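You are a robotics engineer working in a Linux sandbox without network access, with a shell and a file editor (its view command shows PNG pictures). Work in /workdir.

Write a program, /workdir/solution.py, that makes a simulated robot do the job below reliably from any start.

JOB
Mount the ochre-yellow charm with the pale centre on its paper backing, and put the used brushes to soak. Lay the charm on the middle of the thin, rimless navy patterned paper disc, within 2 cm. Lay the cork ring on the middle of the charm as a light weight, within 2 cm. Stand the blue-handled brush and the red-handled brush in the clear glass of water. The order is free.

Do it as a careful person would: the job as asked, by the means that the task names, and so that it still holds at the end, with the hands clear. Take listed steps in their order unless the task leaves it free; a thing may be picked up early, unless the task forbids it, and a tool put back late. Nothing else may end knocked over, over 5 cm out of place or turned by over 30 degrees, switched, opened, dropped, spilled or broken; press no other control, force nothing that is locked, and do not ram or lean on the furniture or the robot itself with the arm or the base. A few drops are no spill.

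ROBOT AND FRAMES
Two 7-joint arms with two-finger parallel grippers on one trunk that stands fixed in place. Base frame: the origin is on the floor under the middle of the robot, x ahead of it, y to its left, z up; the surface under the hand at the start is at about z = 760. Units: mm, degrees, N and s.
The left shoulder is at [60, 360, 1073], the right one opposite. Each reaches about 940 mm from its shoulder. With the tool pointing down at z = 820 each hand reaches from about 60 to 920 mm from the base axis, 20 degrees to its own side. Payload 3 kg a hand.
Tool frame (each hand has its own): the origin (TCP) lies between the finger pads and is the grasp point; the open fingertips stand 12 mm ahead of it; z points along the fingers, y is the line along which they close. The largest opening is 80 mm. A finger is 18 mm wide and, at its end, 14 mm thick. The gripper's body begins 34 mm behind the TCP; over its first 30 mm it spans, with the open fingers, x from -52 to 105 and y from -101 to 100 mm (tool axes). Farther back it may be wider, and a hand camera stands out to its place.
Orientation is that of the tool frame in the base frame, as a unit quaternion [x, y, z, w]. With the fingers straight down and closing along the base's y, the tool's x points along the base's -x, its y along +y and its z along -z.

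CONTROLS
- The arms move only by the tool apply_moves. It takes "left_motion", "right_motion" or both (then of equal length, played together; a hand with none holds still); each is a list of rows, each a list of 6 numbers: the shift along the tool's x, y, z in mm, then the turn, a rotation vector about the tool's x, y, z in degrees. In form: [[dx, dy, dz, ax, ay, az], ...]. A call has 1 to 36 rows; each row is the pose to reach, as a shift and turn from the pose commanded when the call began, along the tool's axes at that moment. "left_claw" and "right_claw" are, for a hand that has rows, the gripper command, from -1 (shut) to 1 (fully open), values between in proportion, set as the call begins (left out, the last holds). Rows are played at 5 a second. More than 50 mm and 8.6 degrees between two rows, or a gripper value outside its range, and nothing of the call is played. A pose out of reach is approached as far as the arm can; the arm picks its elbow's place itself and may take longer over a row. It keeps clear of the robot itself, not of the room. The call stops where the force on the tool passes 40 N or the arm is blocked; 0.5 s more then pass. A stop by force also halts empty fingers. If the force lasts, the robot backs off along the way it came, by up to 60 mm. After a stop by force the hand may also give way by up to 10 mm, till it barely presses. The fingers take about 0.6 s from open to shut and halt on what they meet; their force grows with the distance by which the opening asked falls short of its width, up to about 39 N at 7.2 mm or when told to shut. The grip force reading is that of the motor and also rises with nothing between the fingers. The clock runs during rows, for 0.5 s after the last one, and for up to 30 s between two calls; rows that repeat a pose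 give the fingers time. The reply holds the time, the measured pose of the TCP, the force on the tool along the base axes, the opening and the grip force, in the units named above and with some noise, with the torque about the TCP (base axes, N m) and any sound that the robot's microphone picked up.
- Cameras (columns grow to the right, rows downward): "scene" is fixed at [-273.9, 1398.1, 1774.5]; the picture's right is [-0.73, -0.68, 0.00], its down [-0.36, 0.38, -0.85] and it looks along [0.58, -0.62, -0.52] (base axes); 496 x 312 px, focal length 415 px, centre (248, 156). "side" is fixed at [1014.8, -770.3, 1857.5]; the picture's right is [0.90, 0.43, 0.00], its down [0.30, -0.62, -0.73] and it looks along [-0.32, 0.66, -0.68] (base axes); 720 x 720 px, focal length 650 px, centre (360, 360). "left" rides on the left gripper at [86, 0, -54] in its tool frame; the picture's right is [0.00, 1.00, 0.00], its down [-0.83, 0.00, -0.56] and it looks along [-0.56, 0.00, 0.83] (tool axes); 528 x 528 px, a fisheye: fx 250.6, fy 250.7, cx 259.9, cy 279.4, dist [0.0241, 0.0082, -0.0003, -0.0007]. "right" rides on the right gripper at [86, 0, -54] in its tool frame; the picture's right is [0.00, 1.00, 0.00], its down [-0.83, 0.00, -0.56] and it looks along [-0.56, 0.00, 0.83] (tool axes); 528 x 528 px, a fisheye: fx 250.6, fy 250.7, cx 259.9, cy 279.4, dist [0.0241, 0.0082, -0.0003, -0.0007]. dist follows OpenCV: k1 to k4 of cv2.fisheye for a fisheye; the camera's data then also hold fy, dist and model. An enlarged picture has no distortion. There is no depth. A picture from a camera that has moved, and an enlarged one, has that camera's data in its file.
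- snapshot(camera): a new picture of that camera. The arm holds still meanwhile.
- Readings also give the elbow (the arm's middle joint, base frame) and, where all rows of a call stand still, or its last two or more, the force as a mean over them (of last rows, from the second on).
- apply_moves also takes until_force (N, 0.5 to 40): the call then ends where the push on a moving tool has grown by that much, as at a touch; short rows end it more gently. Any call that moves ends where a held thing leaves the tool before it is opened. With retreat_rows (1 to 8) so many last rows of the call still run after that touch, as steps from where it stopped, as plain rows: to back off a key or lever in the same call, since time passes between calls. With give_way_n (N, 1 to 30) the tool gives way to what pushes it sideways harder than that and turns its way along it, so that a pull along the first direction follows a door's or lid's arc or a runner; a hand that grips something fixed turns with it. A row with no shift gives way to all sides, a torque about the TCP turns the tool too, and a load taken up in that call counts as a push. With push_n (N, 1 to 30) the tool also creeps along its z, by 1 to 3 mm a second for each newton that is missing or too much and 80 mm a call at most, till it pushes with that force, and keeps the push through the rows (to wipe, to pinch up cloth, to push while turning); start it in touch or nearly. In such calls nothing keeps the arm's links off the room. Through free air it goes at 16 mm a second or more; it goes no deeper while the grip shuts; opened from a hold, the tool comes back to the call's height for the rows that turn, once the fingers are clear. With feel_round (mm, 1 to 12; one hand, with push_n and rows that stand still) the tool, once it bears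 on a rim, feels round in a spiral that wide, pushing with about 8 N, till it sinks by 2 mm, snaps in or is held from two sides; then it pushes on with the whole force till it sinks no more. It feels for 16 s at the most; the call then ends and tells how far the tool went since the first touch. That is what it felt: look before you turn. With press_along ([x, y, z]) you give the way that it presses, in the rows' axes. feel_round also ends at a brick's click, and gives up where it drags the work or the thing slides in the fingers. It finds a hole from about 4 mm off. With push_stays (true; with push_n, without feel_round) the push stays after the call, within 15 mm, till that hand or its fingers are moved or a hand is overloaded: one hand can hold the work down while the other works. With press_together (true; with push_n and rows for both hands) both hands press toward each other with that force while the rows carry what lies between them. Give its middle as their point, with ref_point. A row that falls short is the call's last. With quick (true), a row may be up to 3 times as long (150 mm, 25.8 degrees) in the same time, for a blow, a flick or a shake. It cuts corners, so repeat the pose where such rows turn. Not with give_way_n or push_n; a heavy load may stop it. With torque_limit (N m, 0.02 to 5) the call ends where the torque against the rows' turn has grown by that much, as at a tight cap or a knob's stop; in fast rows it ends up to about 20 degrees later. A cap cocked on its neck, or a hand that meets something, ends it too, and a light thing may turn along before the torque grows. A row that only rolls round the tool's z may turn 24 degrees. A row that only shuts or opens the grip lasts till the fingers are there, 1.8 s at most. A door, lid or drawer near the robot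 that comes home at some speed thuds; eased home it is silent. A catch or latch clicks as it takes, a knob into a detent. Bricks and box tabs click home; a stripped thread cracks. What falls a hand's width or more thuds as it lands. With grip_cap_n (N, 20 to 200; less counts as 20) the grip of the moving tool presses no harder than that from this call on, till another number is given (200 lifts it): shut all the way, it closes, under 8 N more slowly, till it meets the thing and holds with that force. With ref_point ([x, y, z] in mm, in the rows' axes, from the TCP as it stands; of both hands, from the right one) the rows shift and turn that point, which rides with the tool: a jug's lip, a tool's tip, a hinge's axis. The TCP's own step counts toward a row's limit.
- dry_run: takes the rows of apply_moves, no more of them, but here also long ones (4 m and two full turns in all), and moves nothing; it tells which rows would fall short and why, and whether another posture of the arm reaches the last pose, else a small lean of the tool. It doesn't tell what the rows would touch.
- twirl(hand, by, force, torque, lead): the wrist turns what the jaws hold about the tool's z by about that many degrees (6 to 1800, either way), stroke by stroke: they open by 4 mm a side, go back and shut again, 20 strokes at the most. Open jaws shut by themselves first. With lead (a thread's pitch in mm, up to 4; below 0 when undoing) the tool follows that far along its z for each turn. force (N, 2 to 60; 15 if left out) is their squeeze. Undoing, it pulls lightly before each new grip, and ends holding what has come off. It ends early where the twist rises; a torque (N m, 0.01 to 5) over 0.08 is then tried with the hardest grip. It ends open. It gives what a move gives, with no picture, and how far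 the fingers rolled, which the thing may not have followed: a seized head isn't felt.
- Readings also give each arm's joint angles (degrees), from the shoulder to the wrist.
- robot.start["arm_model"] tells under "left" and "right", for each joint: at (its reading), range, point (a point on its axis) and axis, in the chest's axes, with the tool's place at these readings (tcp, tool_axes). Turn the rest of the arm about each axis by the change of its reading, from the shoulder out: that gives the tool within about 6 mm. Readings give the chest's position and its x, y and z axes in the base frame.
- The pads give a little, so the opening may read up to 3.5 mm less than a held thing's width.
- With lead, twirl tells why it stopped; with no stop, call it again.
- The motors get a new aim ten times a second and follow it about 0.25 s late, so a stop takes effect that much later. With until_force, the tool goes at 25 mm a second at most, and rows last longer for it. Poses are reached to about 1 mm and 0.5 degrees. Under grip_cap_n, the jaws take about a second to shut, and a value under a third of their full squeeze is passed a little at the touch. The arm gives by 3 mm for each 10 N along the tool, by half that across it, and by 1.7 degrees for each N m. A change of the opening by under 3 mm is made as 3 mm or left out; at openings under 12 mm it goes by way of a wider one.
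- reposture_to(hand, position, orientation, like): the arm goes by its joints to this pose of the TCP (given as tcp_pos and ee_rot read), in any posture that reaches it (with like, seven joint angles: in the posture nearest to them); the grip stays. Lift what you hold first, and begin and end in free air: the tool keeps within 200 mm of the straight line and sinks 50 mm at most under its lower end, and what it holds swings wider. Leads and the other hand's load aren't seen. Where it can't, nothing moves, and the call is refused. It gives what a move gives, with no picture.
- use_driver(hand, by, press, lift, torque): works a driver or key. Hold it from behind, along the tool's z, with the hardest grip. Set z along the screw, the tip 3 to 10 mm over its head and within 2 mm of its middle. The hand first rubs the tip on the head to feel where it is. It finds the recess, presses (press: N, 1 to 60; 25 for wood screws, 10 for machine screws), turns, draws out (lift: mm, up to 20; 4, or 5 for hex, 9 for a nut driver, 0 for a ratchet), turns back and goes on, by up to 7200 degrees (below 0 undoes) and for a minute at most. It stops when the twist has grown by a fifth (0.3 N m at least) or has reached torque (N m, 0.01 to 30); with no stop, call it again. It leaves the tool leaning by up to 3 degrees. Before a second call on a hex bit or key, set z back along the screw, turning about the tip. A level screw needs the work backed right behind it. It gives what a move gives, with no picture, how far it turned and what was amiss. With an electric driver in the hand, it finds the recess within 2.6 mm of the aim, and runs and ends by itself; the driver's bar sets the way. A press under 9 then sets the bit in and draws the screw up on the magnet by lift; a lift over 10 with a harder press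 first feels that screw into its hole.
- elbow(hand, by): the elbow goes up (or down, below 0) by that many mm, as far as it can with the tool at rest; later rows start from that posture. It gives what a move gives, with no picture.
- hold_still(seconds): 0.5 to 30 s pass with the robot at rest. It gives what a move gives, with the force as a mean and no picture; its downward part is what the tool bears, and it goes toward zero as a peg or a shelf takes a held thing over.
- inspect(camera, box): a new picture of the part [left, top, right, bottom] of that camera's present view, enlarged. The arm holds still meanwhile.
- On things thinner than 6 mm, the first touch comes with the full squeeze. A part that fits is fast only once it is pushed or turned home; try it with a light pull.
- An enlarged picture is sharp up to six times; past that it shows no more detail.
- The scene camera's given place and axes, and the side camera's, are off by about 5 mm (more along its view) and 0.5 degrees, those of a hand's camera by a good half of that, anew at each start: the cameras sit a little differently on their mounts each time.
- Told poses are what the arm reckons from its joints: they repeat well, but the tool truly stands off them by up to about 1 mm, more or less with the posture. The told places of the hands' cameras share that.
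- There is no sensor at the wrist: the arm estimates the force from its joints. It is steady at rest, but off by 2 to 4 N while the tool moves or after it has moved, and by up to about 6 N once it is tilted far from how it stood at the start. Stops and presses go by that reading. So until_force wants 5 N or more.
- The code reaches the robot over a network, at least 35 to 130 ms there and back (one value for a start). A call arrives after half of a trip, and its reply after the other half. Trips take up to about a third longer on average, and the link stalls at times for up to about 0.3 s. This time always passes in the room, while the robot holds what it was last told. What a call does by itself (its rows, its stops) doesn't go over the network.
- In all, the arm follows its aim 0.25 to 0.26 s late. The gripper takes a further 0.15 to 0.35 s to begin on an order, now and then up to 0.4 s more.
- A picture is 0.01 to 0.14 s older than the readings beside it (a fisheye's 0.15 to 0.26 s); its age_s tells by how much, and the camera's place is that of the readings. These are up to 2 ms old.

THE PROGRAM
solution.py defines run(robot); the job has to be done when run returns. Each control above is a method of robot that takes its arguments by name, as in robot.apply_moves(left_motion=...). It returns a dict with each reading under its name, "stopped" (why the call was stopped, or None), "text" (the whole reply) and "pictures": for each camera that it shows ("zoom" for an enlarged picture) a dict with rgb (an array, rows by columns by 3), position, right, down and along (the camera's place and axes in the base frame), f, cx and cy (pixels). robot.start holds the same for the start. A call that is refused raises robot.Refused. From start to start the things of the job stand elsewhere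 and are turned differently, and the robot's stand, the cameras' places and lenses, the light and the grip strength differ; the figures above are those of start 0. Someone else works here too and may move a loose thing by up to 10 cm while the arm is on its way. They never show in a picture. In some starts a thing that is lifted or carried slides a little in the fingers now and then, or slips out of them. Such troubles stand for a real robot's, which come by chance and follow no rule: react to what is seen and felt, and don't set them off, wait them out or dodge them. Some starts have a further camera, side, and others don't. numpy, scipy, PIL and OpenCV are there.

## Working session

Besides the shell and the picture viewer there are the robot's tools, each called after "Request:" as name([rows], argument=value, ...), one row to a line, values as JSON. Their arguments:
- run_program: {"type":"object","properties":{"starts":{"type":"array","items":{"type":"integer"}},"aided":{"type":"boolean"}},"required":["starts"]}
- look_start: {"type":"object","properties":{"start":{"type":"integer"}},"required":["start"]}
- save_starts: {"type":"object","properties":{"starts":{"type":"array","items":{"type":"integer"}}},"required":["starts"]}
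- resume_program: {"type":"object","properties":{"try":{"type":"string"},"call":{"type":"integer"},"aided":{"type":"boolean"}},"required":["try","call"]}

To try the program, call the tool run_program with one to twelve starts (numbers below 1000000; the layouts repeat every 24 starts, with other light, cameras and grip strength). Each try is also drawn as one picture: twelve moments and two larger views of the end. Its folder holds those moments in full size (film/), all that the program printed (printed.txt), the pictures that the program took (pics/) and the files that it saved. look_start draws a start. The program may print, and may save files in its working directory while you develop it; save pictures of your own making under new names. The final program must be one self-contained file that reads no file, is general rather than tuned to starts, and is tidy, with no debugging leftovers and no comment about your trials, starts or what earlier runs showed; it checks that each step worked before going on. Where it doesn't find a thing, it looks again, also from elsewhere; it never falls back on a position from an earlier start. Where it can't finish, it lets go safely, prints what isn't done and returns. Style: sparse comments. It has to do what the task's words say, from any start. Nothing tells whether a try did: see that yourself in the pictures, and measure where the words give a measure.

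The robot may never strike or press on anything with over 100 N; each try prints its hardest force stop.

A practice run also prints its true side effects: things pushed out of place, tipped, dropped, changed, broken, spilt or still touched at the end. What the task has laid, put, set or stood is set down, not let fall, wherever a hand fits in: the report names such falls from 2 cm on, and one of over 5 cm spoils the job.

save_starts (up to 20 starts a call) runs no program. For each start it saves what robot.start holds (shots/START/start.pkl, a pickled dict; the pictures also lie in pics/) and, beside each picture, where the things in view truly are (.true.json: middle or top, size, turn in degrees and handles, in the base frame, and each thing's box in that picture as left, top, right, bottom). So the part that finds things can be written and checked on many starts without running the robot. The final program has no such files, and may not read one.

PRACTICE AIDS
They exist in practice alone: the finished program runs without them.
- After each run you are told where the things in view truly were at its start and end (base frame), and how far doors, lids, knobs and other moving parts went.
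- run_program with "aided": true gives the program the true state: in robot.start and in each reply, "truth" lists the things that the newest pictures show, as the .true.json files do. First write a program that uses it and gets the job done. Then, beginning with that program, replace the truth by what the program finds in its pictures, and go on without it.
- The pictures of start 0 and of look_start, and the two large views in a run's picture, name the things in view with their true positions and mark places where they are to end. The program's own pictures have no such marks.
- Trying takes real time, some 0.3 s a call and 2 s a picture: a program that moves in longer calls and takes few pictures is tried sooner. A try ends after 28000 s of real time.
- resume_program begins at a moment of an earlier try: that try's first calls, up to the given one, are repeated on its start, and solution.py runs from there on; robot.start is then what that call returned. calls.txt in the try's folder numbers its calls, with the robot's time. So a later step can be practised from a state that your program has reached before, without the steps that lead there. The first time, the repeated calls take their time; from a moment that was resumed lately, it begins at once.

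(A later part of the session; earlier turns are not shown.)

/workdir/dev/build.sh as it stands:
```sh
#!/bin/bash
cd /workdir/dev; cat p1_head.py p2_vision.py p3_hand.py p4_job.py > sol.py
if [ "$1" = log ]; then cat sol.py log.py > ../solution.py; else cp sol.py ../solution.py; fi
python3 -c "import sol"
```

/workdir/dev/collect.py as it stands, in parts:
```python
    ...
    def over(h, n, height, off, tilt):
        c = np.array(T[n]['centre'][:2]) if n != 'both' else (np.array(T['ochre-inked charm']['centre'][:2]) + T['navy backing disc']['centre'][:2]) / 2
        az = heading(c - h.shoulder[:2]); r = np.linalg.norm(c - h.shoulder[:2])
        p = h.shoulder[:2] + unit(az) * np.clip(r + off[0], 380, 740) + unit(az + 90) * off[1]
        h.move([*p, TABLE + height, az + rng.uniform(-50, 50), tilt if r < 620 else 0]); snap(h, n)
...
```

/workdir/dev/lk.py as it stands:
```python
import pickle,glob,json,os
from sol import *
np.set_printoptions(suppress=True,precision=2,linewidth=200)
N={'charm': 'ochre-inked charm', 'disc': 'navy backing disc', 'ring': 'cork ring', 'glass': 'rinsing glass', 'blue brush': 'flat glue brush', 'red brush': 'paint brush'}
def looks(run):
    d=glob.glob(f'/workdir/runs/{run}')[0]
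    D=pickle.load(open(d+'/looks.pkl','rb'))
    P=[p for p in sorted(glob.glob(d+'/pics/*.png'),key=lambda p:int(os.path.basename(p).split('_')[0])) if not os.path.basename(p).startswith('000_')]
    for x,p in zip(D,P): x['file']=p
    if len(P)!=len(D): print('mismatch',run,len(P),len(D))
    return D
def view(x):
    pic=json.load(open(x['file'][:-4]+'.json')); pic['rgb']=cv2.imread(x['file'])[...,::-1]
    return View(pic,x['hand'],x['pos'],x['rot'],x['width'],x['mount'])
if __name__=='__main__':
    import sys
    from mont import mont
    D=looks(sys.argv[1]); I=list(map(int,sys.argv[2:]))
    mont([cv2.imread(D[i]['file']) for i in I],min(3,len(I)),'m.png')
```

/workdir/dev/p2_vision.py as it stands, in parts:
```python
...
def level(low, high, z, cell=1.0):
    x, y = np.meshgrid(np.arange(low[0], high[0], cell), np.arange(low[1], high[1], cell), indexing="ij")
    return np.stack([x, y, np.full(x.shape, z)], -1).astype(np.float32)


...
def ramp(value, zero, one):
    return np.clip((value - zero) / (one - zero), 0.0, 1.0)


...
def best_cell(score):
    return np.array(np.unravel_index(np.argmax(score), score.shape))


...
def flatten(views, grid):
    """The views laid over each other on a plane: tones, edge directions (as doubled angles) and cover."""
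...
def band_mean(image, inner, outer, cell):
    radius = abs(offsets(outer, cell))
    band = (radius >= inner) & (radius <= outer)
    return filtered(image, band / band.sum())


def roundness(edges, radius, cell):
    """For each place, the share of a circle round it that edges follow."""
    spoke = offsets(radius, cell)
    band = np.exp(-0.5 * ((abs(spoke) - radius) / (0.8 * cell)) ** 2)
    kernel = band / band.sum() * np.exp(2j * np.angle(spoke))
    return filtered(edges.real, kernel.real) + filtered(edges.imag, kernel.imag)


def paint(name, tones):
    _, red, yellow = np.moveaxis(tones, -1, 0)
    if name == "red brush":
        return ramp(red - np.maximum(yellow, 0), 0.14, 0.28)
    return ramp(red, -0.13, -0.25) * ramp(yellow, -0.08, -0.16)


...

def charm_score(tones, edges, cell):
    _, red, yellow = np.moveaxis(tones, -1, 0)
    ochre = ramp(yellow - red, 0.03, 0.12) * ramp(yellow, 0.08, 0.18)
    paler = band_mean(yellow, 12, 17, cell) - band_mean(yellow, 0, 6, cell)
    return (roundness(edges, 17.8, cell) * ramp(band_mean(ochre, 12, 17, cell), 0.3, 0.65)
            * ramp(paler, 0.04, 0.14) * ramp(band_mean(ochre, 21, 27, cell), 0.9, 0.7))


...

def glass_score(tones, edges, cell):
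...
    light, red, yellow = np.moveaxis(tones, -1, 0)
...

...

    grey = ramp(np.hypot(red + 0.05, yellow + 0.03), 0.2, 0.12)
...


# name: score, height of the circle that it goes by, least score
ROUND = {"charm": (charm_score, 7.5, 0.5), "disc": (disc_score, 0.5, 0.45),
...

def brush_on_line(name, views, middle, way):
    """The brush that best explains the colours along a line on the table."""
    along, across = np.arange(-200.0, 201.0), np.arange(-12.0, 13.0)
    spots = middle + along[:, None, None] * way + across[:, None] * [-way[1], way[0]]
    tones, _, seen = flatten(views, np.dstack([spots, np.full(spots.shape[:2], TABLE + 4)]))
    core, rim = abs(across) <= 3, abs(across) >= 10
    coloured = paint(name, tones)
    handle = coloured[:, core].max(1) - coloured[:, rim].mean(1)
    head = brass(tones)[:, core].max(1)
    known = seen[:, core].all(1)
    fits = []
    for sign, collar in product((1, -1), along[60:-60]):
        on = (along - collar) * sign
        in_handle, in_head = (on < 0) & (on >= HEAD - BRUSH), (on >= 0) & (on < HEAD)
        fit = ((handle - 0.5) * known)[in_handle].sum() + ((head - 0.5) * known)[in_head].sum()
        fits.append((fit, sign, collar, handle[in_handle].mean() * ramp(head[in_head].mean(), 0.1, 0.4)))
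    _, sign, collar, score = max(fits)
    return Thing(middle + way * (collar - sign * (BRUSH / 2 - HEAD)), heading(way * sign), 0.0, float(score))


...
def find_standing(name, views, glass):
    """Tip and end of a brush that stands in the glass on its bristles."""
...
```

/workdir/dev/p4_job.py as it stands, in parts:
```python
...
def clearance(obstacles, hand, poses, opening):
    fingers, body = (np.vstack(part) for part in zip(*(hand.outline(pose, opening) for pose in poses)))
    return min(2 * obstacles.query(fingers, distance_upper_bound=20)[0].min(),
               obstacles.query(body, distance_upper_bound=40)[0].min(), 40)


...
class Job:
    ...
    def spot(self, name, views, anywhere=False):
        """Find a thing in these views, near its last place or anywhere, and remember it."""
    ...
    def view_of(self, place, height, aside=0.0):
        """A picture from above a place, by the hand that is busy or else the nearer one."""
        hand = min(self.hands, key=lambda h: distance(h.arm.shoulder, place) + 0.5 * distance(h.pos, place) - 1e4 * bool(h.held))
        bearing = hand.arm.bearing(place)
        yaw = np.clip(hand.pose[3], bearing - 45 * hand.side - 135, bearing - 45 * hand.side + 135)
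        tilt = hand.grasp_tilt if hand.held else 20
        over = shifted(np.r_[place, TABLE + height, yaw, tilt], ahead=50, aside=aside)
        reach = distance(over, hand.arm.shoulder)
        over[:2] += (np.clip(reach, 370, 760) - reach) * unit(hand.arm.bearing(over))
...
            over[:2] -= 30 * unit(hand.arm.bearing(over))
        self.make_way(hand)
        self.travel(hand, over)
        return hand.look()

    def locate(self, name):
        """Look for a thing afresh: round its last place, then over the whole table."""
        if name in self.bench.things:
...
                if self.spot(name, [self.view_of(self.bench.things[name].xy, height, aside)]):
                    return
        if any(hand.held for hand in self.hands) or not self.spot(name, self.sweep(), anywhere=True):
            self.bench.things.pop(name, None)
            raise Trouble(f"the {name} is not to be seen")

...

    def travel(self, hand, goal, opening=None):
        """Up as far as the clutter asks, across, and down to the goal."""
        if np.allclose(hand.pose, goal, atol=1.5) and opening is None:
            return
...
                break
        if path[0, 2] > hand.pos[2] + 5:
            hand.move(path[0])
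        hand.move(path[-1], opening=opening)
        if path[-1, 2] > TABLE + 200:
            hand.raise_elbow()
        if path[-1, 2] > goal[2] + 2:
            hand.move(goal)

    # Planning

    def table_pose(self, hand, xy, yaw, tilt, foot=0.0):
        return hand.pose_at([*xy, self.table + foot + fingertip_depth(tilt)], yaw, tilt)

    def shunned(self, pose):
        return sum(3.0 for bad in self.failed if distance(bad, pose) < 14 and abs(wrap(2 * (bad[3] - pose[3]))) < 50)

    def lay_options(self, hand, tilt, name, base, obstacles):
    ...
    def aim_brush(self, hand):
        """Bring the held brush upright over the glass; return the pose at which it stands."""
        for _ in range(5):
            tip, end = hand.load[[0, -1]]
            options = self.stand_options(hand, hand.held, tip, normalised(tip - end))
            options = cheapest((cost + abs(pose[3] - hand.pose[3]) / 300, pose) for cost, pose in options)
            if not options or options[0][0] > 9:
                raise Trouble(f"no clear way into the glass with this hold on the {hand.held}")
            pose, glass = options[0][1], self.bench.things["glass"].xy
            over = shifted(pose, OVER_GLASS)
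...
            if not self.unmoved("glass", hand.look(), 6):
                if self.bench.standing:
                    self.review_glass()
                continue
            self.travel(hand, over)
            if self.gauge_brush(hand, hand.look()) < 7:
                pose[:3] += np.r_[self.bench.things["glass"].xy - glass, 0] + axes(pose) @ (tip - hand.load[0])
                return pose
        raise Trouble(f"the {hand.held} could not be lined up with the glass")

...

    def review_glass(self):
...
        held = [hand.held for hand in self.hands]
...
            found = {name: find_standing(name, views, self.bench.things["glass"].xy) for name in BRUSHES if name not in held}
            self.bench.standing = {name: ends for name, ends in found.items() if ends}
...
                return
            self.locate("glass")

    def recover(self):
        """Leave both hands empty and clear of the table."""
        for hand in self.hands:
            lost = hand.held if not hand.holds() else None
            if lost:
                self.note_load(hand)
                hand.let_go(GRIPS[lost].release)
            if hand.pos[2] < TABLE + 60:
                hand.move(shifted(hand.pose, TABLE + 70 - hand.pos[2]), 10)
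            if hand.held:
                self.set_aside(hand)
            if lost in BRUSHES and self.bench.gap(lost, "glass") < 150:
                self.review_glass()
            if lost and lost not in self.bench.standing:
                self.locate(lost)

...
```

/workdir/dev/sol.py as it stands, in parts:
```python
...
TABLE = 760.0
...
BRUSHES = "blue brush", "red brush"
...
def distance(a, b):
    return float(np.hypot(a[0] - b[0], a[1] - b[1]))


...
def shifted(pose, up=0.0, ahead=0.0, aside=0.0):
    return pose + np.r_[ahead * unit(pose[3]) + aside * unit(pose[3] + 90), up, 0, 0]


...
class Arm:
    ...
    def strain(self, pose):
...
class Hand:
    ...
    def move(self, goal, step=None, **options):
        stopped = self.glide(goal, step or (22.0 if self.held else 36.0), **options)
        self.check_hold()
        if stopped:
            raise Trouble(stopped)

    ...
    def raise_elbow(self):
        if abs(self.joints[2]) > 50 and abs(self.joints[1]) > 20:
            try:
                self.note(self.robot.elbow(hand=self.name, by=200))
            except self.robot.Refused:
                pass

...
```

View /workdir/dev/m.png

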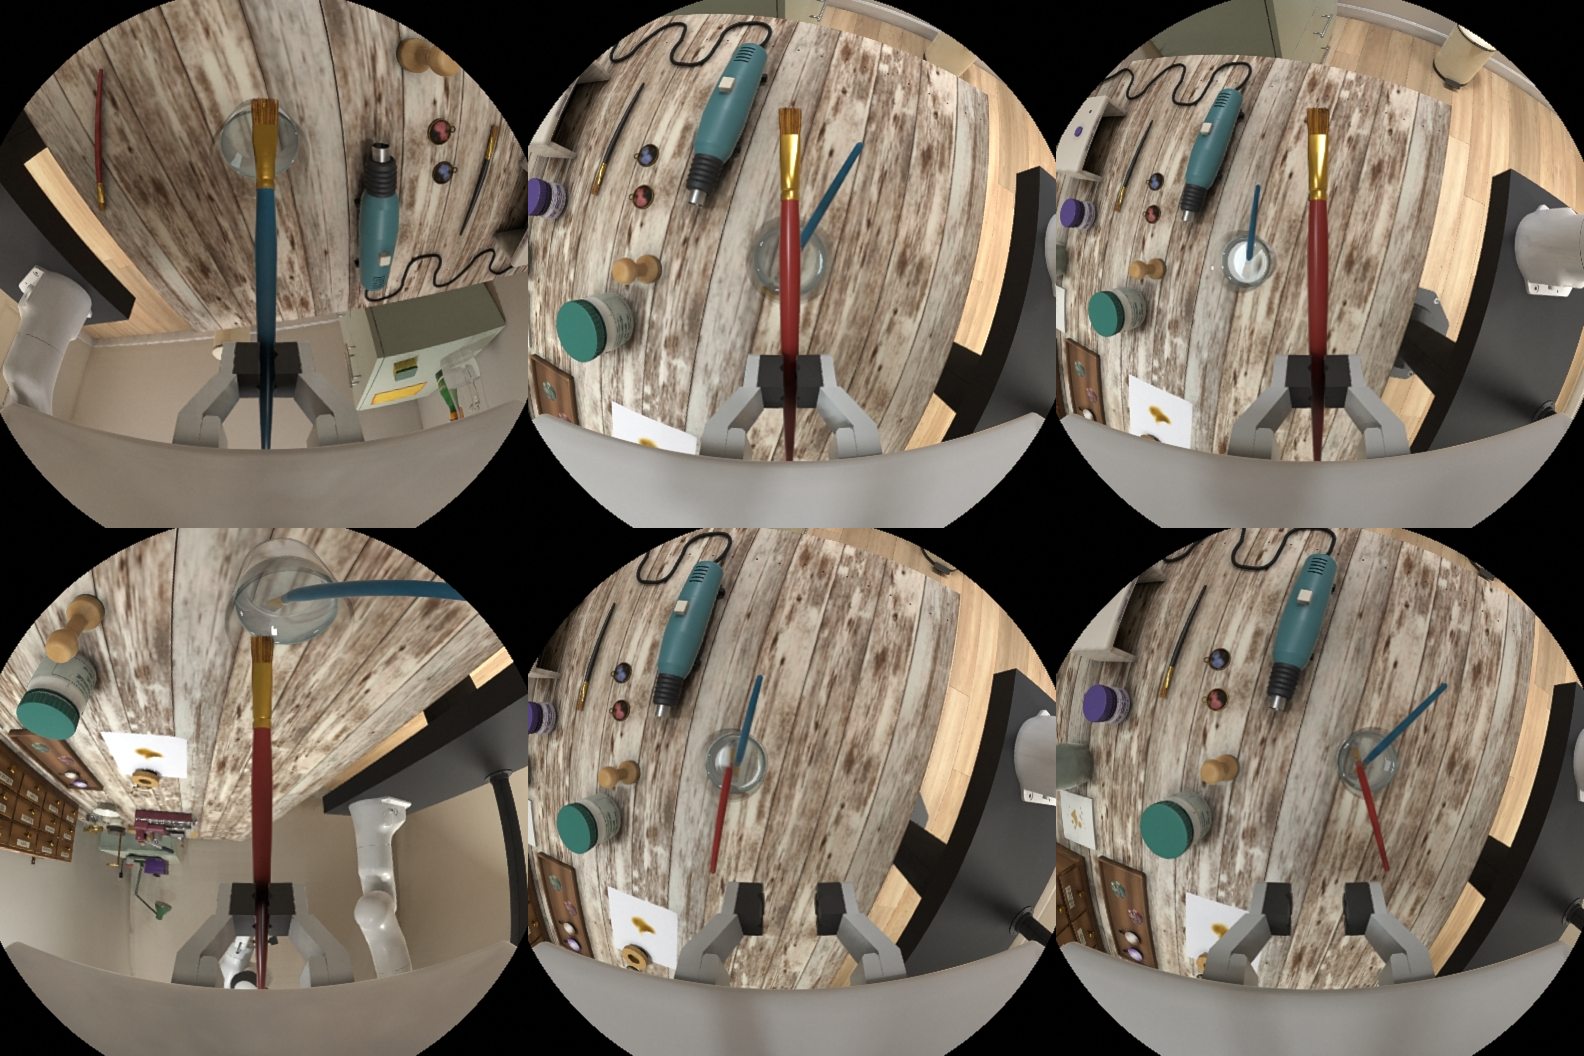

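```bash
cd /workdir/dev && python3 - <<'E'
s=open('p2_vision.py').read()
old=s[s.index("def glass_score"):s.index("# name: score, height of the circle")]
new='''def glass_score(tones, edges, cell):
    """The water's outline, as far as no brush covers it."""
    light, red, yellow = np.moveaxis(tones, -1, 0)
    brushes = np.maximum.reduce([paint(name, tones) for name in BRUSHES] + [ramp(yellow, 0.25, 0.4)]) > 0.4
    plain = ~ndimage.binary_dilation(brushes, iterations=round(3 / cell))

    def mean(tone, inner, outer):
        return band_mean(tone * plain, inner, outer, cell) / np.maximum(band_mean(plain, inner, outer, cell), 0.5)

    grey = ramp(np.hypot(red + 0.05, yellow + 0.03), 0.2, 0.12)
    darker, cooler = (mean(tone, 37, 48) - mean(tone, 0, 30) for tone in (light, np.clip(red, -0.1, 0.06)))
    return (roundness(edges * plain, 31.5, cell) / np.maximum(band_mean(plain, 30, 33, cell), 0.7)
            * ramp(mean(grey, 10, 30), 0.3, 0.5) * ramp(darker, 0.55, 0.35) * ramp(cooler, -0.005, 0.03))


'''
s=s.replace(old,new)
# move colour helpers ahead of the scores
i,j=s.index("def paint("),s.index("def brush_on_line")
block=s[i:j]; s=s[:i]+s[j:]
s=s.replace("def charm_score",block+"def charm_score",1)
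open('p2_vision.py','w').write(s)

s=open('p4_job.py').read()
old=s[s.index("    def travel(self"):s.index("    # Planning")]
new='''    def travel(self, hand, goal, opening=None):
        """Up as far as the clutter asks, across, and down to the goal."""
        if np.allclose(hand.pose, goal, atol=1.5) and opening is None:
            return
        far = distance(hand.pose, goal) > 110 or abs(goal[3] - hand.pose[3]) > 45
        obstacles = self.bench.obstacles(hand.held, "disc") if self.bench else None
        for floor in np.arange(TABLE + (150 if far else 30), TABLE + 300, 15):
            path = np.linspace(*(shifted(end, max(floor - end[2], 0)) for end in (hand.pose, goal)), 40)
            if not obstacles or clearance(obstacles, hand, path, max(hand.width, opening or 0)) > 28:
                break
        if path[0, 2] > hand.pos[2] + 5:
            hand.move(path[0])
        hand.move(path[-1], opening=opening)
        if path[-1, 2] > TABLE + 200:
            hand.raise_elbow()
        if path[-1, 2] > goal[2] + 2:
            hand.move(goal)

'''
s=s.replace(old,new)
s=s.replace("""        while not np.isfinite(hand.arm.strain(shifted(over, 60))) and distance(over, hand.arm.shoulder) > 600:""",
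"""        while hand.arm.strain(shifted(over, 30)) > 1.5 and distance(over, hand.arm.shoulder) > 620:""")
s=s.replace("""            self.travel(hand, np.r_[over[:4], max(over[4], -15)])
""","""            self.travel(hand, min((np.r_[shifted(over, 15, aside=aside)[:4], max(over[4], -12)] for aside in (60, -60)),
                                  key=hand.arm.strain))
""")
old=s[s.index("    def review_glass"):s.index("    def recover")]
new='''    def review_glass(self):
        """See which brushes stand in the glass."""
        held = [hand.held for hand in self.hands]
        for _ in range(2):
            views = [self.view_of(self.bench.things["glass"].xy, 240, aside) for aside in (60, -60)]
            seen = self.spot("glass", views)
            found = {name: find_standing(name, views, self.bench.things["glass"].xy) for name in BRUSHES if name not in held}
            self.bench.standing = {name: ends for name, ends in found.items() if ends}
            if seen or self.bench.standing:
                return
            self.locate("glass")

'''
s=s.replace(old,new)
s=s.replace("for height, aside in ((190, 0), (270, 90), (270, -90)):","for height, aside in ((200, 60), (260, -80), (300, 0)):")
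open('p4_job.py','w').write(s)
E
./build.sh log; cat > t10.py <<'E'
from lk import *
D=looks('008_start0')
for I in ([23],[25],[26],[30],[31],[32],[33],[34],[35],[34,35]):
    V=[view(D[i]) for i in I]; c=np.array(D[I[0]]['truth']['rinsing glass']['centre'][:2])
    g=level(c-160,c+160,TABLE+55); t,e,_=flatten(V,g); S=glass_score(t,e,1.0)
    near=S[152:169,152:169]; a=near.max(),best_cell(near)-8; S[145:176,145:176]=0
    print(I,a,'rival',S.max(),best_cell(S)-160)
E
python3 t10.py | sed 's/np.float[0-9]*//g'
```

```text
[23] ((0.81187975), array([ 1, -2])) rival 0.31788775 [155   9]
[25] ((0.78749907), array([ 3, -1])) rival 0.28948694 [159  10]
[26] ((0.7903929), array([3, 1])) rival 0.3506022 [-16  -4]
[30] ((0.732916), array([ 2, -1])) rival 0.3235249 [159 -14]
[31] ((0.7840834), array([2, 0])) rival 0.3202719 [-16   2]
[32] ((0.72797555), array([3, 2])) rival 0.3832374 [  95 -101]
[33] ((0.7046226), array([ 0, -2])) rival 0.31585187 [-16   1]
[34] ((0.8268941), array([3, 1])) rival 0.34590483 [ 98 -97]
[35] ((0.7529377), array([-1,  1])) rival 0.25583956 [-16 -10]
[34, 35] ((0.71969616), array([-1, -1])) rival 0.37906742 [ 100 -108]
```

Request:
run_program(starts=[22,9,11,14], aided=true)

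```text
start 22: the program ran to its end; ended at 335 s after 241 calls; force stops 0; side effects: none; picture: runs/009_start22/film.png
truly, at the start (base frame, mm): ochre-inked charm middle [877.0, -43.0, 764.0], turned -53.0 degrees; navy backing disc middle [840.0, 11.0, 761.0], turned 22.0 degrees; cork ring middle [619.0, 345.0, 766.0], turned 78.0 degrees; flat glue brush middle [793.0, -117.0, 764.0], turned -97.0 degrees; water glass top [716.0, -378.0, 766.0], turned 160.0 degrees; charm stand middle [1186.0, 840.0, 849.0], turned -180.0 degrees; paint brush middle [610.0, -179.0, 764.0], turned 88.0 degrees; rinsing glass middle [716.0, -378.0, 803.0], turned 160.0 degrees
truly, at the end (base frame, mm): ochre-inked charm middle [848.0, 15.0, 764.0], turned -63.0 degrees; navy backing disc middle [840.0, 12.0, 760.0], turned 22.0 degrees; cork ring middle [619.0, 345.0, 766.0], turned 78.0 degrees; flat glue brush middle [719.0, -353.0, 841.0], turned -91.0 degrees; water glass top [716.0, -378.0, 766.0], turned 160.0 degrees; charm stand middle [1186.0, 840.0, 849.0], turned -180.0 degrees; paint brush middle [709.0, -353.0, 843.0], turned -93.0 degrees
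truly, parts that move: punch lever turns from -18 (shut) to 8 (open) degrees: -18 at the start, -18 to -18 on the way, -18 at the end; punch ram slides from -18 (shut) to 8 (open) mm: -17.6 at the start, -17.6 to -17.6 on the way, -17.6 at the end; punch drawer slides from 0 (shut) to 135 (open) mm: 0 at the start, 0 to 0 on the way, 0 at the end; heat tool switch slides from 0 (shut) to 10 (open) mm: 0 at the start, 0 to 0 on the way, 0 at the end
                                                                                                                                                                                                                                                                                                                                                                                                                                                                                                                                                                                                                                                                                                                                                                                                                                                                                                                                                                                                                                                                                                                                                                                                                                                                                                                                                                                                                                                                                                                                                                                                                                                                                                                                                                                                                                                                                                                                                                                                                          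                                                                                                                                                                                                                                                                                                                                                                                                                                                                                                                                                                        .

start 9: the program ran to its end; ended at 338 s after 238 calls; force stops 0; side effects: none; picture: runs/009_start9/film.png
truly, at the start (base frame, mm): ochre-inked charm middle [870.0, 72.0, 764.0], turned 110.0 degrees; navy backing disc middle [775.0, -24.0, 761.0], turned -18.0 degrees; cork ring middle [574.0, 389.0, 766.0], turned 28.0 degrees; flat glue brush middle [752.0, -268.0, 764.0], turned 67.0 degrees; water glass top [651.0, -216.0, 766.0], turned -105.0 degrees; charm stand middle [1089.0, 779.0, 849.0], turned -91.0 degrees; paint brush middle [570.0, -121.0, 764.0], turned 167.0 degrees; rinsing glass middle [651.0, -216.0, 803.0], turned -105.0 degrees; felt-faced presser middle [830.0, -285.0, 792.0], turned -90.0 degrees; punch lever middle [823.0, 435.0, 870.0], turned to -18.0 degrees (shut -18.0, open 8.0); lid middle [875.0, -205.0, 830.0], turned -90.0 degrees; punch ram middle [830.0, 435.0, 834.0], slid to -17.6 (shut -18.0, open 8.0); decoupage glue jar middle [875.0, -205.0, 796.0], turned -90.0 degrees; punch drawer middle [782.0, 435.0, 770.0], slid to 0.0 (shut 0.0, open 135.0); heat tool switch middle [780.0, -505.0, 814.0], slid to 0.0 (shut 0.0, open 10.0); finished flower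 charm middle [843.0, 171.0, 764.0], turned -62.0 degrees
truly, at the end (base frame, mm): ochre-inked charm middle [870.0, 72.0, 764.0], turned 110.0 degrees; navy backing disc middle [775.0, -24.0, 761.0], turned -18.0 degrees; cork ring middle [574.0, 389.0, 766.0], turned 28.0 degrees; flat glue brush middle [659.0, -192.0, 841.0], turned -104.0 degrees; water glass top [651.0, -216.0, 766.0], turned -105.0 degrees; charm stand middle [1089.0, 779.0, 849.0], turned -91.0 degrees; paint brush middle [649.0, -190.0, 843.0], turned -105.0 degrees
truly, parts that move: punch lever turns from -18 (shut) to 8 (open) degrees: -18 at the start, -18 to -18 on the way, -18 at the end; punch ram slides from -18 (shut) to 8 (open) mm: -17.6 at the start, -17.6 to -17.6 on the way, -17.6 at the end; punch drawer slides from 0 (shut) to 135 (open) mm: 0 at the start, 0 to 0 on the way, 0 at the end; heat tool switch slides from 0 (shut) to 10 (open) mm: 0 at the start, 0 to 0 on the way, 0 at the end
                                                                                                                                                                                                                                                                                                                                                                                                                                                                                                                                                                                                                                                                                                                                                                                                                                                                                                                                                                                                                                                                                                                                                                                                                                                                                                                                                                                                                                             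                                                                                                                                                                                                                                                                                                                                                                                                                                                                                                                                                                                                                                                                                                                                                                                                                                                                                                                                                                                                                                                                                                                                                     .

start 11: the program ran to its end; ended at 395 s after 188 calls; force stops 0; side effects: none; picture: runs/009_start11/film.png
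truly, at the start (base frame, mm): ochre-inked charm middle [678.0, -16.0, 765.0], turned -139.0 degrees; navy backing disc middle [617.0, -16.0, 761.0], turned 171.0 degrees; cork ring middle [476.0, 383.0, 766.0], turned -79.0 degrees; flat glue brush middle [523.0, -273.0, 764.0], turned 2.0 degrees; water glass top [436.0, -109.0, 766.0], turned 76.0 degrees; charm stand middle [1008.0, 823.0, 849.0], turned 112.0 degrees; paint brush middle [308.0, -206.0, 764.0], turned 87.0 degrees; rinsing glass middle [436.0, -109.0, 803.0], turned 76.0 degrees; punch lever middle [673.0, 435.0, 870.0], turned to -18.0 degrees (shut -18.0, open 8.0); lid middle [725.0, -205.0, 830.0], turned -90.0 degrees; felt-faced presser middle [680.0, -285.0, 792.0], turned -90.0 degrees; punch ram middle [680.0, 435.0, 834.0], slid to -17.6 (shut -18.0, open 8.0); decoupage glue jar middle [725.0, -205.0, 796.0], turned -90.0 degrees; finished flower charm middle [693.0, 171.0, 764.0], turned -62.0 degrees; punch drawer middle [632.0, 435.0, 770.0], slid to 0.0 (shut 0.0, open 135.0); circle punch middle [660.0, 435.0, 810.0], turned -90.0 degrees
truly, at the end (base frame, mm): ochre-inked charm middle [622.0, -23.0, 764.0], turned -140.0 degrees; navy backing disc middle [617.0, -16.0, 760.0], turned 170.0 degrees; cork ring middle [617.0, -15.0, 775.0], turned -74.0 degrees; flat glue brush middle [411.0, -109.0, 841.0], turned -2.0 degrees; water glass top [436.0, -109.0, 766.0], turned 76.0 degrees; charm stand middle [1008.0, 823.0, 849.0], turned 112.0 degrees; paint brush middle [411.0, -101.0, 843.0], turned 1.0 degrees; heat tool switch middle [630.0, -505.0, 814.0], slid to 0.0 (shut 0.0, open 10.0); punch lever middle [673.0, 435.0, 870.0], turned to -18.0 degrees (shut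 -18.0, open 8.0); purple patterned card middle [595.0, 545.0, 760.0], turned -87.0 degrees; craft heat tool middle [630.0, -481.0, 786.0], turned -90.0 degrees; plywood round middle [610.0, 640.0, 761.0], turned -50.0 degrees; punch ram middle [680.0, 435.0, 834.0], slid to -17.6 (shut -18.0, open 8.0); punch drawer middle [632.0, 435.0, 770.0], slid to 0.0 (shut 0.0, open 135.0); kraft price tag middle [552.0, 760.0, 760.0], turned -90.0 degrees; plywood round middle [670.0, 645.0, 761.0], turned -90.0 degrees
truly, parts that move: punch lever turns from -18 (shut) to 8 (open) degrees: -18 at the start, -18 to -18 on the way, -18 at the end; punch ram slides from -18 (shut) to 8 (open) mm: -17.6 at the start, -17.6 to -17.6 on the way, -17.6 at the end; punch drawer slides from 0 (shut) to 135 (open) mm: 0 at the start, 0 to 0 on the way, 0 at the end; heat tool switch slides from 0 (shut) to 10 (open) mm: 0 at the start, 0 to 0 on the way, 0 at the end; domes drawer slides from 0 (shut) to 88 (open) mm: 0 at the start, 0 to 0 on the way, 0 at the end; keys drawer slides from 0 (shut) to 88 (open) mm: 0 at the start, 0 to 0 on the way, 0 at the end; buttons drawer slides from 0 (shut) to 88 (open) mm: 0 at the start, 0 to 0 on the way, 0 at the end; backs drawer slides from 0 (shut) to 88 (open) mm: 0 at the start, 0 to 0 on the way, 0 at the end
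                                                                                                                                                                                                                                                                                                                                                                                                                                                                                                                                                                                                                                                                                                                                                                                                                                                                                                                                                                                                                                                                                                                                                                                                                                                                                                                                                                                                                                                                                                                                                                                                                                                                                                                                                                                                                                                                                                                                                                                                                                                                                                                                                                                                                                                                                                                                                                                                                                                                                                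                                                                                                  .

start 14: the program ran to its end; ended at 598 s after 354 calls; force stops 0; side effects: none; picture: runs/009_start14/film.png
truly, at the start (base frame, mm): ochre-inked charm middle [647.0, 60.0, 764.0], turned 172.0 degrees; navy backing disc middle [767.0, 55.0, 761.0], turned -49.0 degrees; cork ring middle [402.0, 229.0, 766.0], turned 132.0 degrees; flat glue brush middle [737.0, -53.0, 764.0], turned 172.0 degrees; water glass top [447.0, -189.0, 766.0], turned -136.0 degrees; charm stand middle [1080.0, 882.0, 849.0], turned -76.0 degrees; paint brush middle [475.0, 138.0, 764.0], turned 168.0 degrees; felt-faced presser middle [730.0, -235.0, 792.0], turned -90.0 degrees; lid middle [775.0, -155.0, 830.0], turned -90.0 degrees; rinsing glass middle [447.0, -189.0, 803.0], turned -136.0 degrees; heat tool switch middle [680.0, -455.0, 814.0], slid to 0.0 (shut 0.0, open 10.0); craft heat tool middle [680.0, -431.0, 786.0], turned -90.0 degrees; decoupage glue jar middle [775.0, -155.0, 796.0], turned -90.0 degrees; rose pendant middle [769.0, -320.0, 761.0], turned -82.0 degrees; bluebell pendant middle [782.0, -375.0, 761.0], turned -82.0 degrees; punch lever middle [723.0, 485.0, 870.0], turned to -18.0 degrees (shut -18.0, open 8.0)
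truly, at the end (base frame, mm): ochre-inked charm middle [766.0, 47.0, 765.0], turned 172.0 degrees; navy backing disc middle [766.0, 55.0, 761.0], turned -49.0 degrees; cork ring middle [769.0, 60.0, 774.0], turned 26.0 degrees; flat glue brush middle [422.0, -187.0, 841.0], turned 0.0 degrees; water glass top [447.0, -189.0, 766.0], turned -136.0 degrees; charm stand middle [1080.0, 882.0, 849.0], turned -76.0 degrees; paint brush middle [475.0, 138.0, 764.0], turned 168.0 degrees; punch lever middle [723.0, 485.0, 870.0], turned to -18.0 degrees (shut -18.0, open 8.0); heat tool switch middle [680.0, -455.0, 814.0], slid to 0.0 (shut 0.0, open 10.0); purple patterned card middle [645.0, 595.0, 760.0], turned -87.0 degrees; punch ram middle [730.0, 485.0, 834.0], slid to -17.6 (shut -18.0, open 8.0); craft heat tool middle [680.0, -431.0, 786.0], turned -90.0 degrees; punch drawer middle [682.0, 485.0, 770.0], slid to 0.0 (shut 0.0, open 135.0); plywood round middle [660.0, 690.0, 761.0], turned -50.0 degrees
truly, parts that move: heat tool switch slides from 0 (shut) to 10 (open) mm: 0 at the start, 0 to 0 on the way, 0 at the end; punch lever turns from -18 (shut) to 8 (open) degrees: -18 at the start, -18 to -18 on the way, -18 at the end; punch ram slides from -18 (shut) to 8 (open) mm: -17.6 at the start, -17.6 to -17.6 on the way, -17.6 at the end; punch drawer slides from 0 (shut) to 135 (open) mm: 0 at the start, 0 to 0 on the way, 0 at the end; domes drawer slides from 0 (shut) to 88 (open) mm: 0 at the start, 0 to 0 on the way, 0 at the end; keys drawer slides from 0 (shut) to 88 (open) mm: 0 at the start, 0 to 0 on the way, 0 at the end; buttons drawer slides from 0 (shut) to 88 (open) mm: 0 at the start, 0 to 0 on the way, 0 at the end; curing lamp button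 slides from 0 (shut) to 3 (open) mm: -0 at the start, -0 to -0 on the way, -0 at the end
                                                                                                                                                                                                                                                                                                                                                                                                                                                                                                                                                                                                                                                                                                                                                                                                                                                                                                                                                                                                                                                                                                                                                                                                                                                                                                                                                                                                                                                                                                                                                                                                                                                                                                                                                                                                                                                                                                                                                                                                                                                                                                                                                                                                                                                                                                                                                                                                      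                                                                                                                                                                                            .
```

```bash
cd /workdir && cat > dev/sh.sh <<'E'
#!/bin/bash
# sh.sh run [from to]
sed 's/array//g; s/  */ /g; s/\[ /[/g; s/ \]/]/g' /workdir/runs/$1/printed.txt | cut -c1-${W:-200} | cat -n | sed 's/^ *//; s/\t/ /' | sed -n "${2:-1},${3:-9999}p"
E
chmod +x dev/sh.sh; for s in 22 9 11 14; do echo == $s; W=260 dev/sh.sh 009_start$s | grep -vE '^[0-9]+  ([0-9]+ (left|right)|look|spot|grip|touch|gauge)' | cut -d' ' -f2- | uniq -c | awk '!s[$0]++' | head -24; done
```

```text
== 22
      1 survey 760.9 {'charm': (([870.1, -47.2]), 33, 0.91), 'disc': (([840.9, 12.2]), 0, 0.82), 'ring': (([619.4, 346.8]), 0, 0.86), 'glass': (([716.7, -378.4]), 0, 0.73), 'blue brush': (([793.6, -117.5]), -96, 0.97), 'red brush': (([610.4, -180.5]), 88, 0.97)}
      1 plan right [870.1 -47.2 774.8 190. 33.] [840.9 12.2 776.8 190. 33.]
      1  dry left hand would fall short: row 8 (row 8: the arm is stretched; short by 144.0 mm and 223.0 degrees; another posture of the arm reaches the last pose)
      1  dry left hand would fall short: row 7 (row 7: the arm is stretched; short by 146.0 mm and 222.0 degrees; another posture of the arm reaches the last pose)
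      1  dry left hand would fall short: row 7, 8 (row 7: the arm is stretched; short by 147.0 mm and 220.0 degrees; another posture of the arm reaches the last pose)
      1  dry left hand would fall short: row 8 (row 8: the arm is stretched; short by 142.0 mm and 224.0 degrees; another posture of the arm reaches the last pose)
      1  dry left hand would fall short: row 7, 8 (row 7: joint 7 at its end (1 is at the shoulder); short by 64.0 mm and 48.0 degrees; another posture of the arm reaches the last pose)
      1  dry left hand would fall short: row 8 (row 8: the arm is stretched; short by 107.0 mm and 251.0 degrees; another posture of the arm reaches the last pose)
      1  dry left hand would fall short: row 8 (row 8: the arm is stretched; short by 154.0 mm and 246.0 degrees; another posture of the arm reaches the last pose)
      1  dry left hand would fall short: row 7, 8 (row 7: joint 7 at its end (1 is at the shoulder); short by 63.0 mm and 48.0 degrees; another posture of the arm reaches the last pose)
      1  dry left hand would fall short: row 8 (row 8: the arm is stretched; short by 107.0 mm and 252.0 degrees; another posture of the arm reaches the last pose)
      1  dry left hand would fall short: row 7 (row 7: the arm is stretched; short by 156.0 mm and 244.0 degrees; another posture of the arm reaches the last pose)
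      1  dry left hand would fall short: row 8 (row 8: the arm is stretched; short by 108.0 mm and 252.0 degrees; another posture of the arm reaches the last pose)
      1  dry left hand would fall short: row 7 (row 7: the arm is stretched; short by 157.0 mm and 245.0 degrees; another posture of the arm reaches the last pose)
      1 lay: no clear way to take hold
      1  dry left hand would fall short: row 7 (row 7: the arm is stretched; short by 147.0 mm and 220.0 degrees; another posture of the arm reaches the last pose)
      1  dry left hand would fall short: row 7, 8 (row 7: the arm is stretched; short by 146.0 mm and 222.0 degrees; another posture of the arm reaches the last pose)
      1 plan right [795.6 -99.6 774.6 103.6 20.] [709.1 -349.9 885.9 105. -48.]
      1 standing {'blue brush': (([718.5, -404.9, 768.]), ([717.6, -302.1, 915.7]))}
      1  dry right hand would fall short: row 5, 6, 7 (row 5: joint 2, 7 at its end (1 is at the shoulder); short by 1.0 mm and 8.0 degrees; another posture of the arm reaches the last pose)
      1  dry right hand would fall short: row 5, 6, 7, 8 (row 5: joint 2, 7 at its end (1 is at the shoulder); short by 1.0 mm and 9.0 degrees; another posture of the arm reaches the last pose)
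      1  dry right hand would fall short: row 5, 6, 7, 8 (row 5: joint 2, 7 at its end (1 is at the shoulder); short by 2.0 mm and 12.0 degrees; another posture of the arm reaches the last pose)
      1  dry right hand would fall short: row 5, 6, 7 (row 5: joint 2, 7 at its end (1 is at the shoulder); short by 1.0 mm and 5.0 degrees; another posture of the arm reaches the last pose)
      1  dry right hand would fall short: row 5, 6, 7, 8 (row 5: joint 2, 7 at its end (1 is at the shoulder); short by 2.0 mm and 13.0 degrees; another posture of the arm reaches the last pose)
== 9
      1 survey 760.5 {'charm': (([877.3, 74.9]), 198, 0.91), 'disc': (([773.6, -25.2]), 0, 0.86), 'ring': (([572.6, 388.5]), 0, 0.91), 'glass': (([649.9, -216.2]), 0, 0.64), 'blue brush': (([751. , -268.7]), 67, 0.96), 'red brush': (([570. , -121.7]), 167, 0.99)}
      1  dry left hand would fall short: row 5 (row 5: the arm is stretched; short by 142.0 mm and 245.0 degrees; another posture of the arm reaches the last pose)
      1  dry left hand would fall short: row 5 (row 5: the arm is stretched; short by 145.0 mm and 253.0 degrees; another posture of the arm reaches the last pose)
      1  dry left hand would fall short: row 5 (row 5: the arm is stretched; short by 148.0 mm and 257.0 degrees; another posture of the arm reaches the last pose)
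      1  dry left hand would fall short: row 5 (row 5: the arm is stretched; short by 138.0 mm and 237.0 degrees; another posture of the arm reaches the last pose)
      1  dry left hand would fall short: row 5 (row 5: the arm is stretched; short by 136.0 mm and 234.0 degrees; another posture of the arm reaches the last pose)
      1  dry left hand would fall short: row 5 (row 5: the arm is stretched; short by 143.0 mm and 248.0 degrees; another posture of the arm reaches the last pose)
      1  dry left hand would fall short: row 5 (row 5: the arm is stretched; short by 151.0 mm and 266.0 degrees; another posture of the arm reaches the last pose)
      1  dry left hand would fall short: row 5 (row 5: the arm is stretched; short by 140.0 mm and 241.0 degrees; another posture of the arm reaches the last pose)
      1  dry left hand would fall short: row 5 (row 5: the arm is stretched; short by 139.0 mm and 240.0 degrees; another posture of the arm reaches the last pose)
      1  dry left hand would fall short: row 5 (row 5: the arm is stretched; short by 149.0 mm and 261.0 degrees; another posture of the arm reaches the last pose)
      1  dry left hand would fall short: row 5 (row 5: the arm is stretched; short by 132.0 mm and 226.0 degrees; another posture of the arm reaches the last pose)
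      1  dry left hand would fall short: row 5 (row 5: the arm is stretched; short by 134.0 mm and 229.0 degrees; another posture of the arm reaches the last pose)
      1 lay: no clear way to take hold
      1 plan right [734.7 -307.3 774.2 -103. 20.] [657.5 -187.7 885.5 75. -48.]
      1  elbow [-22.9, 15.3, 33.2, 120.0, 59.9, 42.3, -111.7]
      1 standing {'blue brush': (([646.8, -242.8, 768.]), ([667.9, -141. , 914.9]))}
      1 plan right [564.1 -120.4 772.5 -12.6 0.] None
      1 plan right [561.5 -12.5 774.2 -29.8 20.] [645.9 -189.7 885.5 75. -48.]
      1 standing {'blue brush': (([648.2, -242.1, 768.]), ([668.2, -141.9, 916.2]))}
      1 standing {'blue brush': (([646.5, -242.6, 768.]), ([670.4, -141.4, 915.])), 'red brush': (([636.5, -237.6, 768.]), ([659.9, -142. , 918.7]))}
      1 Not done: charm, ring
      1 cpu 58
      1  .
== 11
      1 survey 760.5 {'charm': (([674.4, -7.6]), 306, 0.82), 'disc': (([616.1, -16.3]), 0, 0.88), 'ring': (([476.4, 383.9]), 0, 0.9), 'glass': (([435.6, -108.7]), 0, 0.68), 'blue brush': (([523.1, -272.7]), 2, 0.97), 'red brush': (([307.7, -206.8]), 87, 0.99)}
      1 plan right [674.4 -7.6 772.5 150. 0.] [616.1 -16.3 774.5 150. 0.]
      1 plan left [476.4 383.9 773.9 -20. 15.] [615.3 -16. 784.4 -20. 15.]
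      1 plan left [470.3 461.3 773.9 -10. 15.] [615.3 -16. 784.4 -10. 15.]
      1 plan left [493.1 -273.9 774.4 -177.7 30.] [404.8 -108.7 886.7 -180. -38.]
      1  elbow [22.3, 29.7, 27.2, 93.9, 14.6, 85.5, -135.1]
      1 standing {'blue brush': (([462.5, -111.3, 768.]), ([359.2, -104.6, 915.3]))}
      1 plan left [306.4 -236.8 774.4 -92.6 30.] [410.6 -93.3 886.7 -180. -38.]
      1 standing {'blue brush': (([462.4, -111. , 768.]), ([359.3, -107.3, 915.5])), 'red brush': (([457.4, -96. , 768.]), ([362.2, -101. , 920.7]))}
      1 All done.
      1 cpu 50
      1  .
== 14
      1 survey 761.1 {'charm': (([648.8, 68.9]), 261, 0.93), 'disc': (([767.5, 54.4]), 0, 0.8), 'ring': (([402.9, 228.5]), 0, 0.92), 'glass': (([446.3, -189.2]), 0, 0.71), 'blue brush': (([737.3, -53.4]), 172, 0.96), 'red brush': (([476.8, 137.3]), 168, 0.97)}
      1 plan left [648.8 68.9 773.1 -80. 0.] [767.5 54.4 775.1 -80. 0.]
      1  dry right hand would fall short: row 5, 6, 7, 8, 9 (row 5: joint 7 at its end (1 is at the shoulder); short by 52.0 mm and 80.0 degrees; another posture of the arm reaches the last pose)
      1  dry right hand would fall short: row 7, 8 (row 7: joint 7 at its end (1 is at the shoulder); short by 73.0 mm and 61.0 degrees; another posture of the arm reaches the last pose)
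      1  dry right hand would fall short: row 5, 6, 7, 8, 9 (row 5: joint 7 at its end (1 is at the shoulder); short by 47.0 mm and 71.0 degrees; another posture of the arm reaches the last pose)
      1  dry right hand would fall short: row 7, 8 (row 7: joint 7 at its end (1 is at the shoulder); short by 76.0 mm and 62.0 degrees; another posture of the arm reaches the last pose)
      1  dry right hand would fall short: row 7, 8 (row 7: joint 7 at its end (1 is at the shoulder); short by 78.0 mm and 61.0 degrees; another posture of the arm reaches the last pose)
      1  dry right hand would fall short: row 7, 8 (row 7: joint 7 at its end (1 is at the shoulder); short by 81.0 mm and 62.0 degrees; another posture of the arm reaches the last pose)
      1  dry right hand would fall short: row 5, 6, 7, 8, 9 (row 5: joint 7 at its end (1 is at the shoulder); short by 41.0 mm and 62.0 degrees; another posture of the arm reaches the last pose)
      1  dry right hand would fall short: row 7, 8 (row 7: joint 7 at its end (1 is at the shoulder); short by 83.0 mm and 61.0 degrees; another posture of the arm reaches the last pose)
      1  dry right hand would fall short: row 8, 9 (row 8: the arm is stretched; short by 152.0 mm and 242.0 degrees; another posture of the arm reaches the last pose)
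      1 plan left [402.9 228.5 774.9 -40. 25.] [768.5 53.1 785.4 -120. 25.]
      1 lay: the charm has left the middle of its disc
      1 plan left [767.6 52.5 773.1 -80. 0.] [719.3 -8.4 775.1 -80. 0.]
      1 plan left [740.8 199.8 773.1 -50. 0.] [768.2 54.4 783.6 -50. 0.]
      1 !! 158 ['stopped in row 7 (left hand): the held thing left the tool; the commanded pose is now the measured one']
      1 lay: the ring slipped out of the fingers
      1 plan left [740.1 189.4 773.1 -50. 0.] [768.2 54.4 783.6 -50. 0.]
      1 plan right [707.6 -49.1 774.5 -8.1 -15.] None
      1 plan right [488.6 -10.7 775. 150.1 30.] [415.6 -189.2 887.2 180. -38.]
      1  elbow [-129.7, 10.2, 160.5, 138.6, 3.2, 61.4, -150.4]
      1  elbow [-147.2, 34.9, 163.1, 167.6, -31.9, 30.5, -137.0]
      1  elbow [-119.9, 26.7, 154.4, 158.9, -41.3, 35.4, -112.6]
      1 standing {'blue brush': (([472.7, -183. , 768.]), ([369.5, -186.8, 915.5]))}
```

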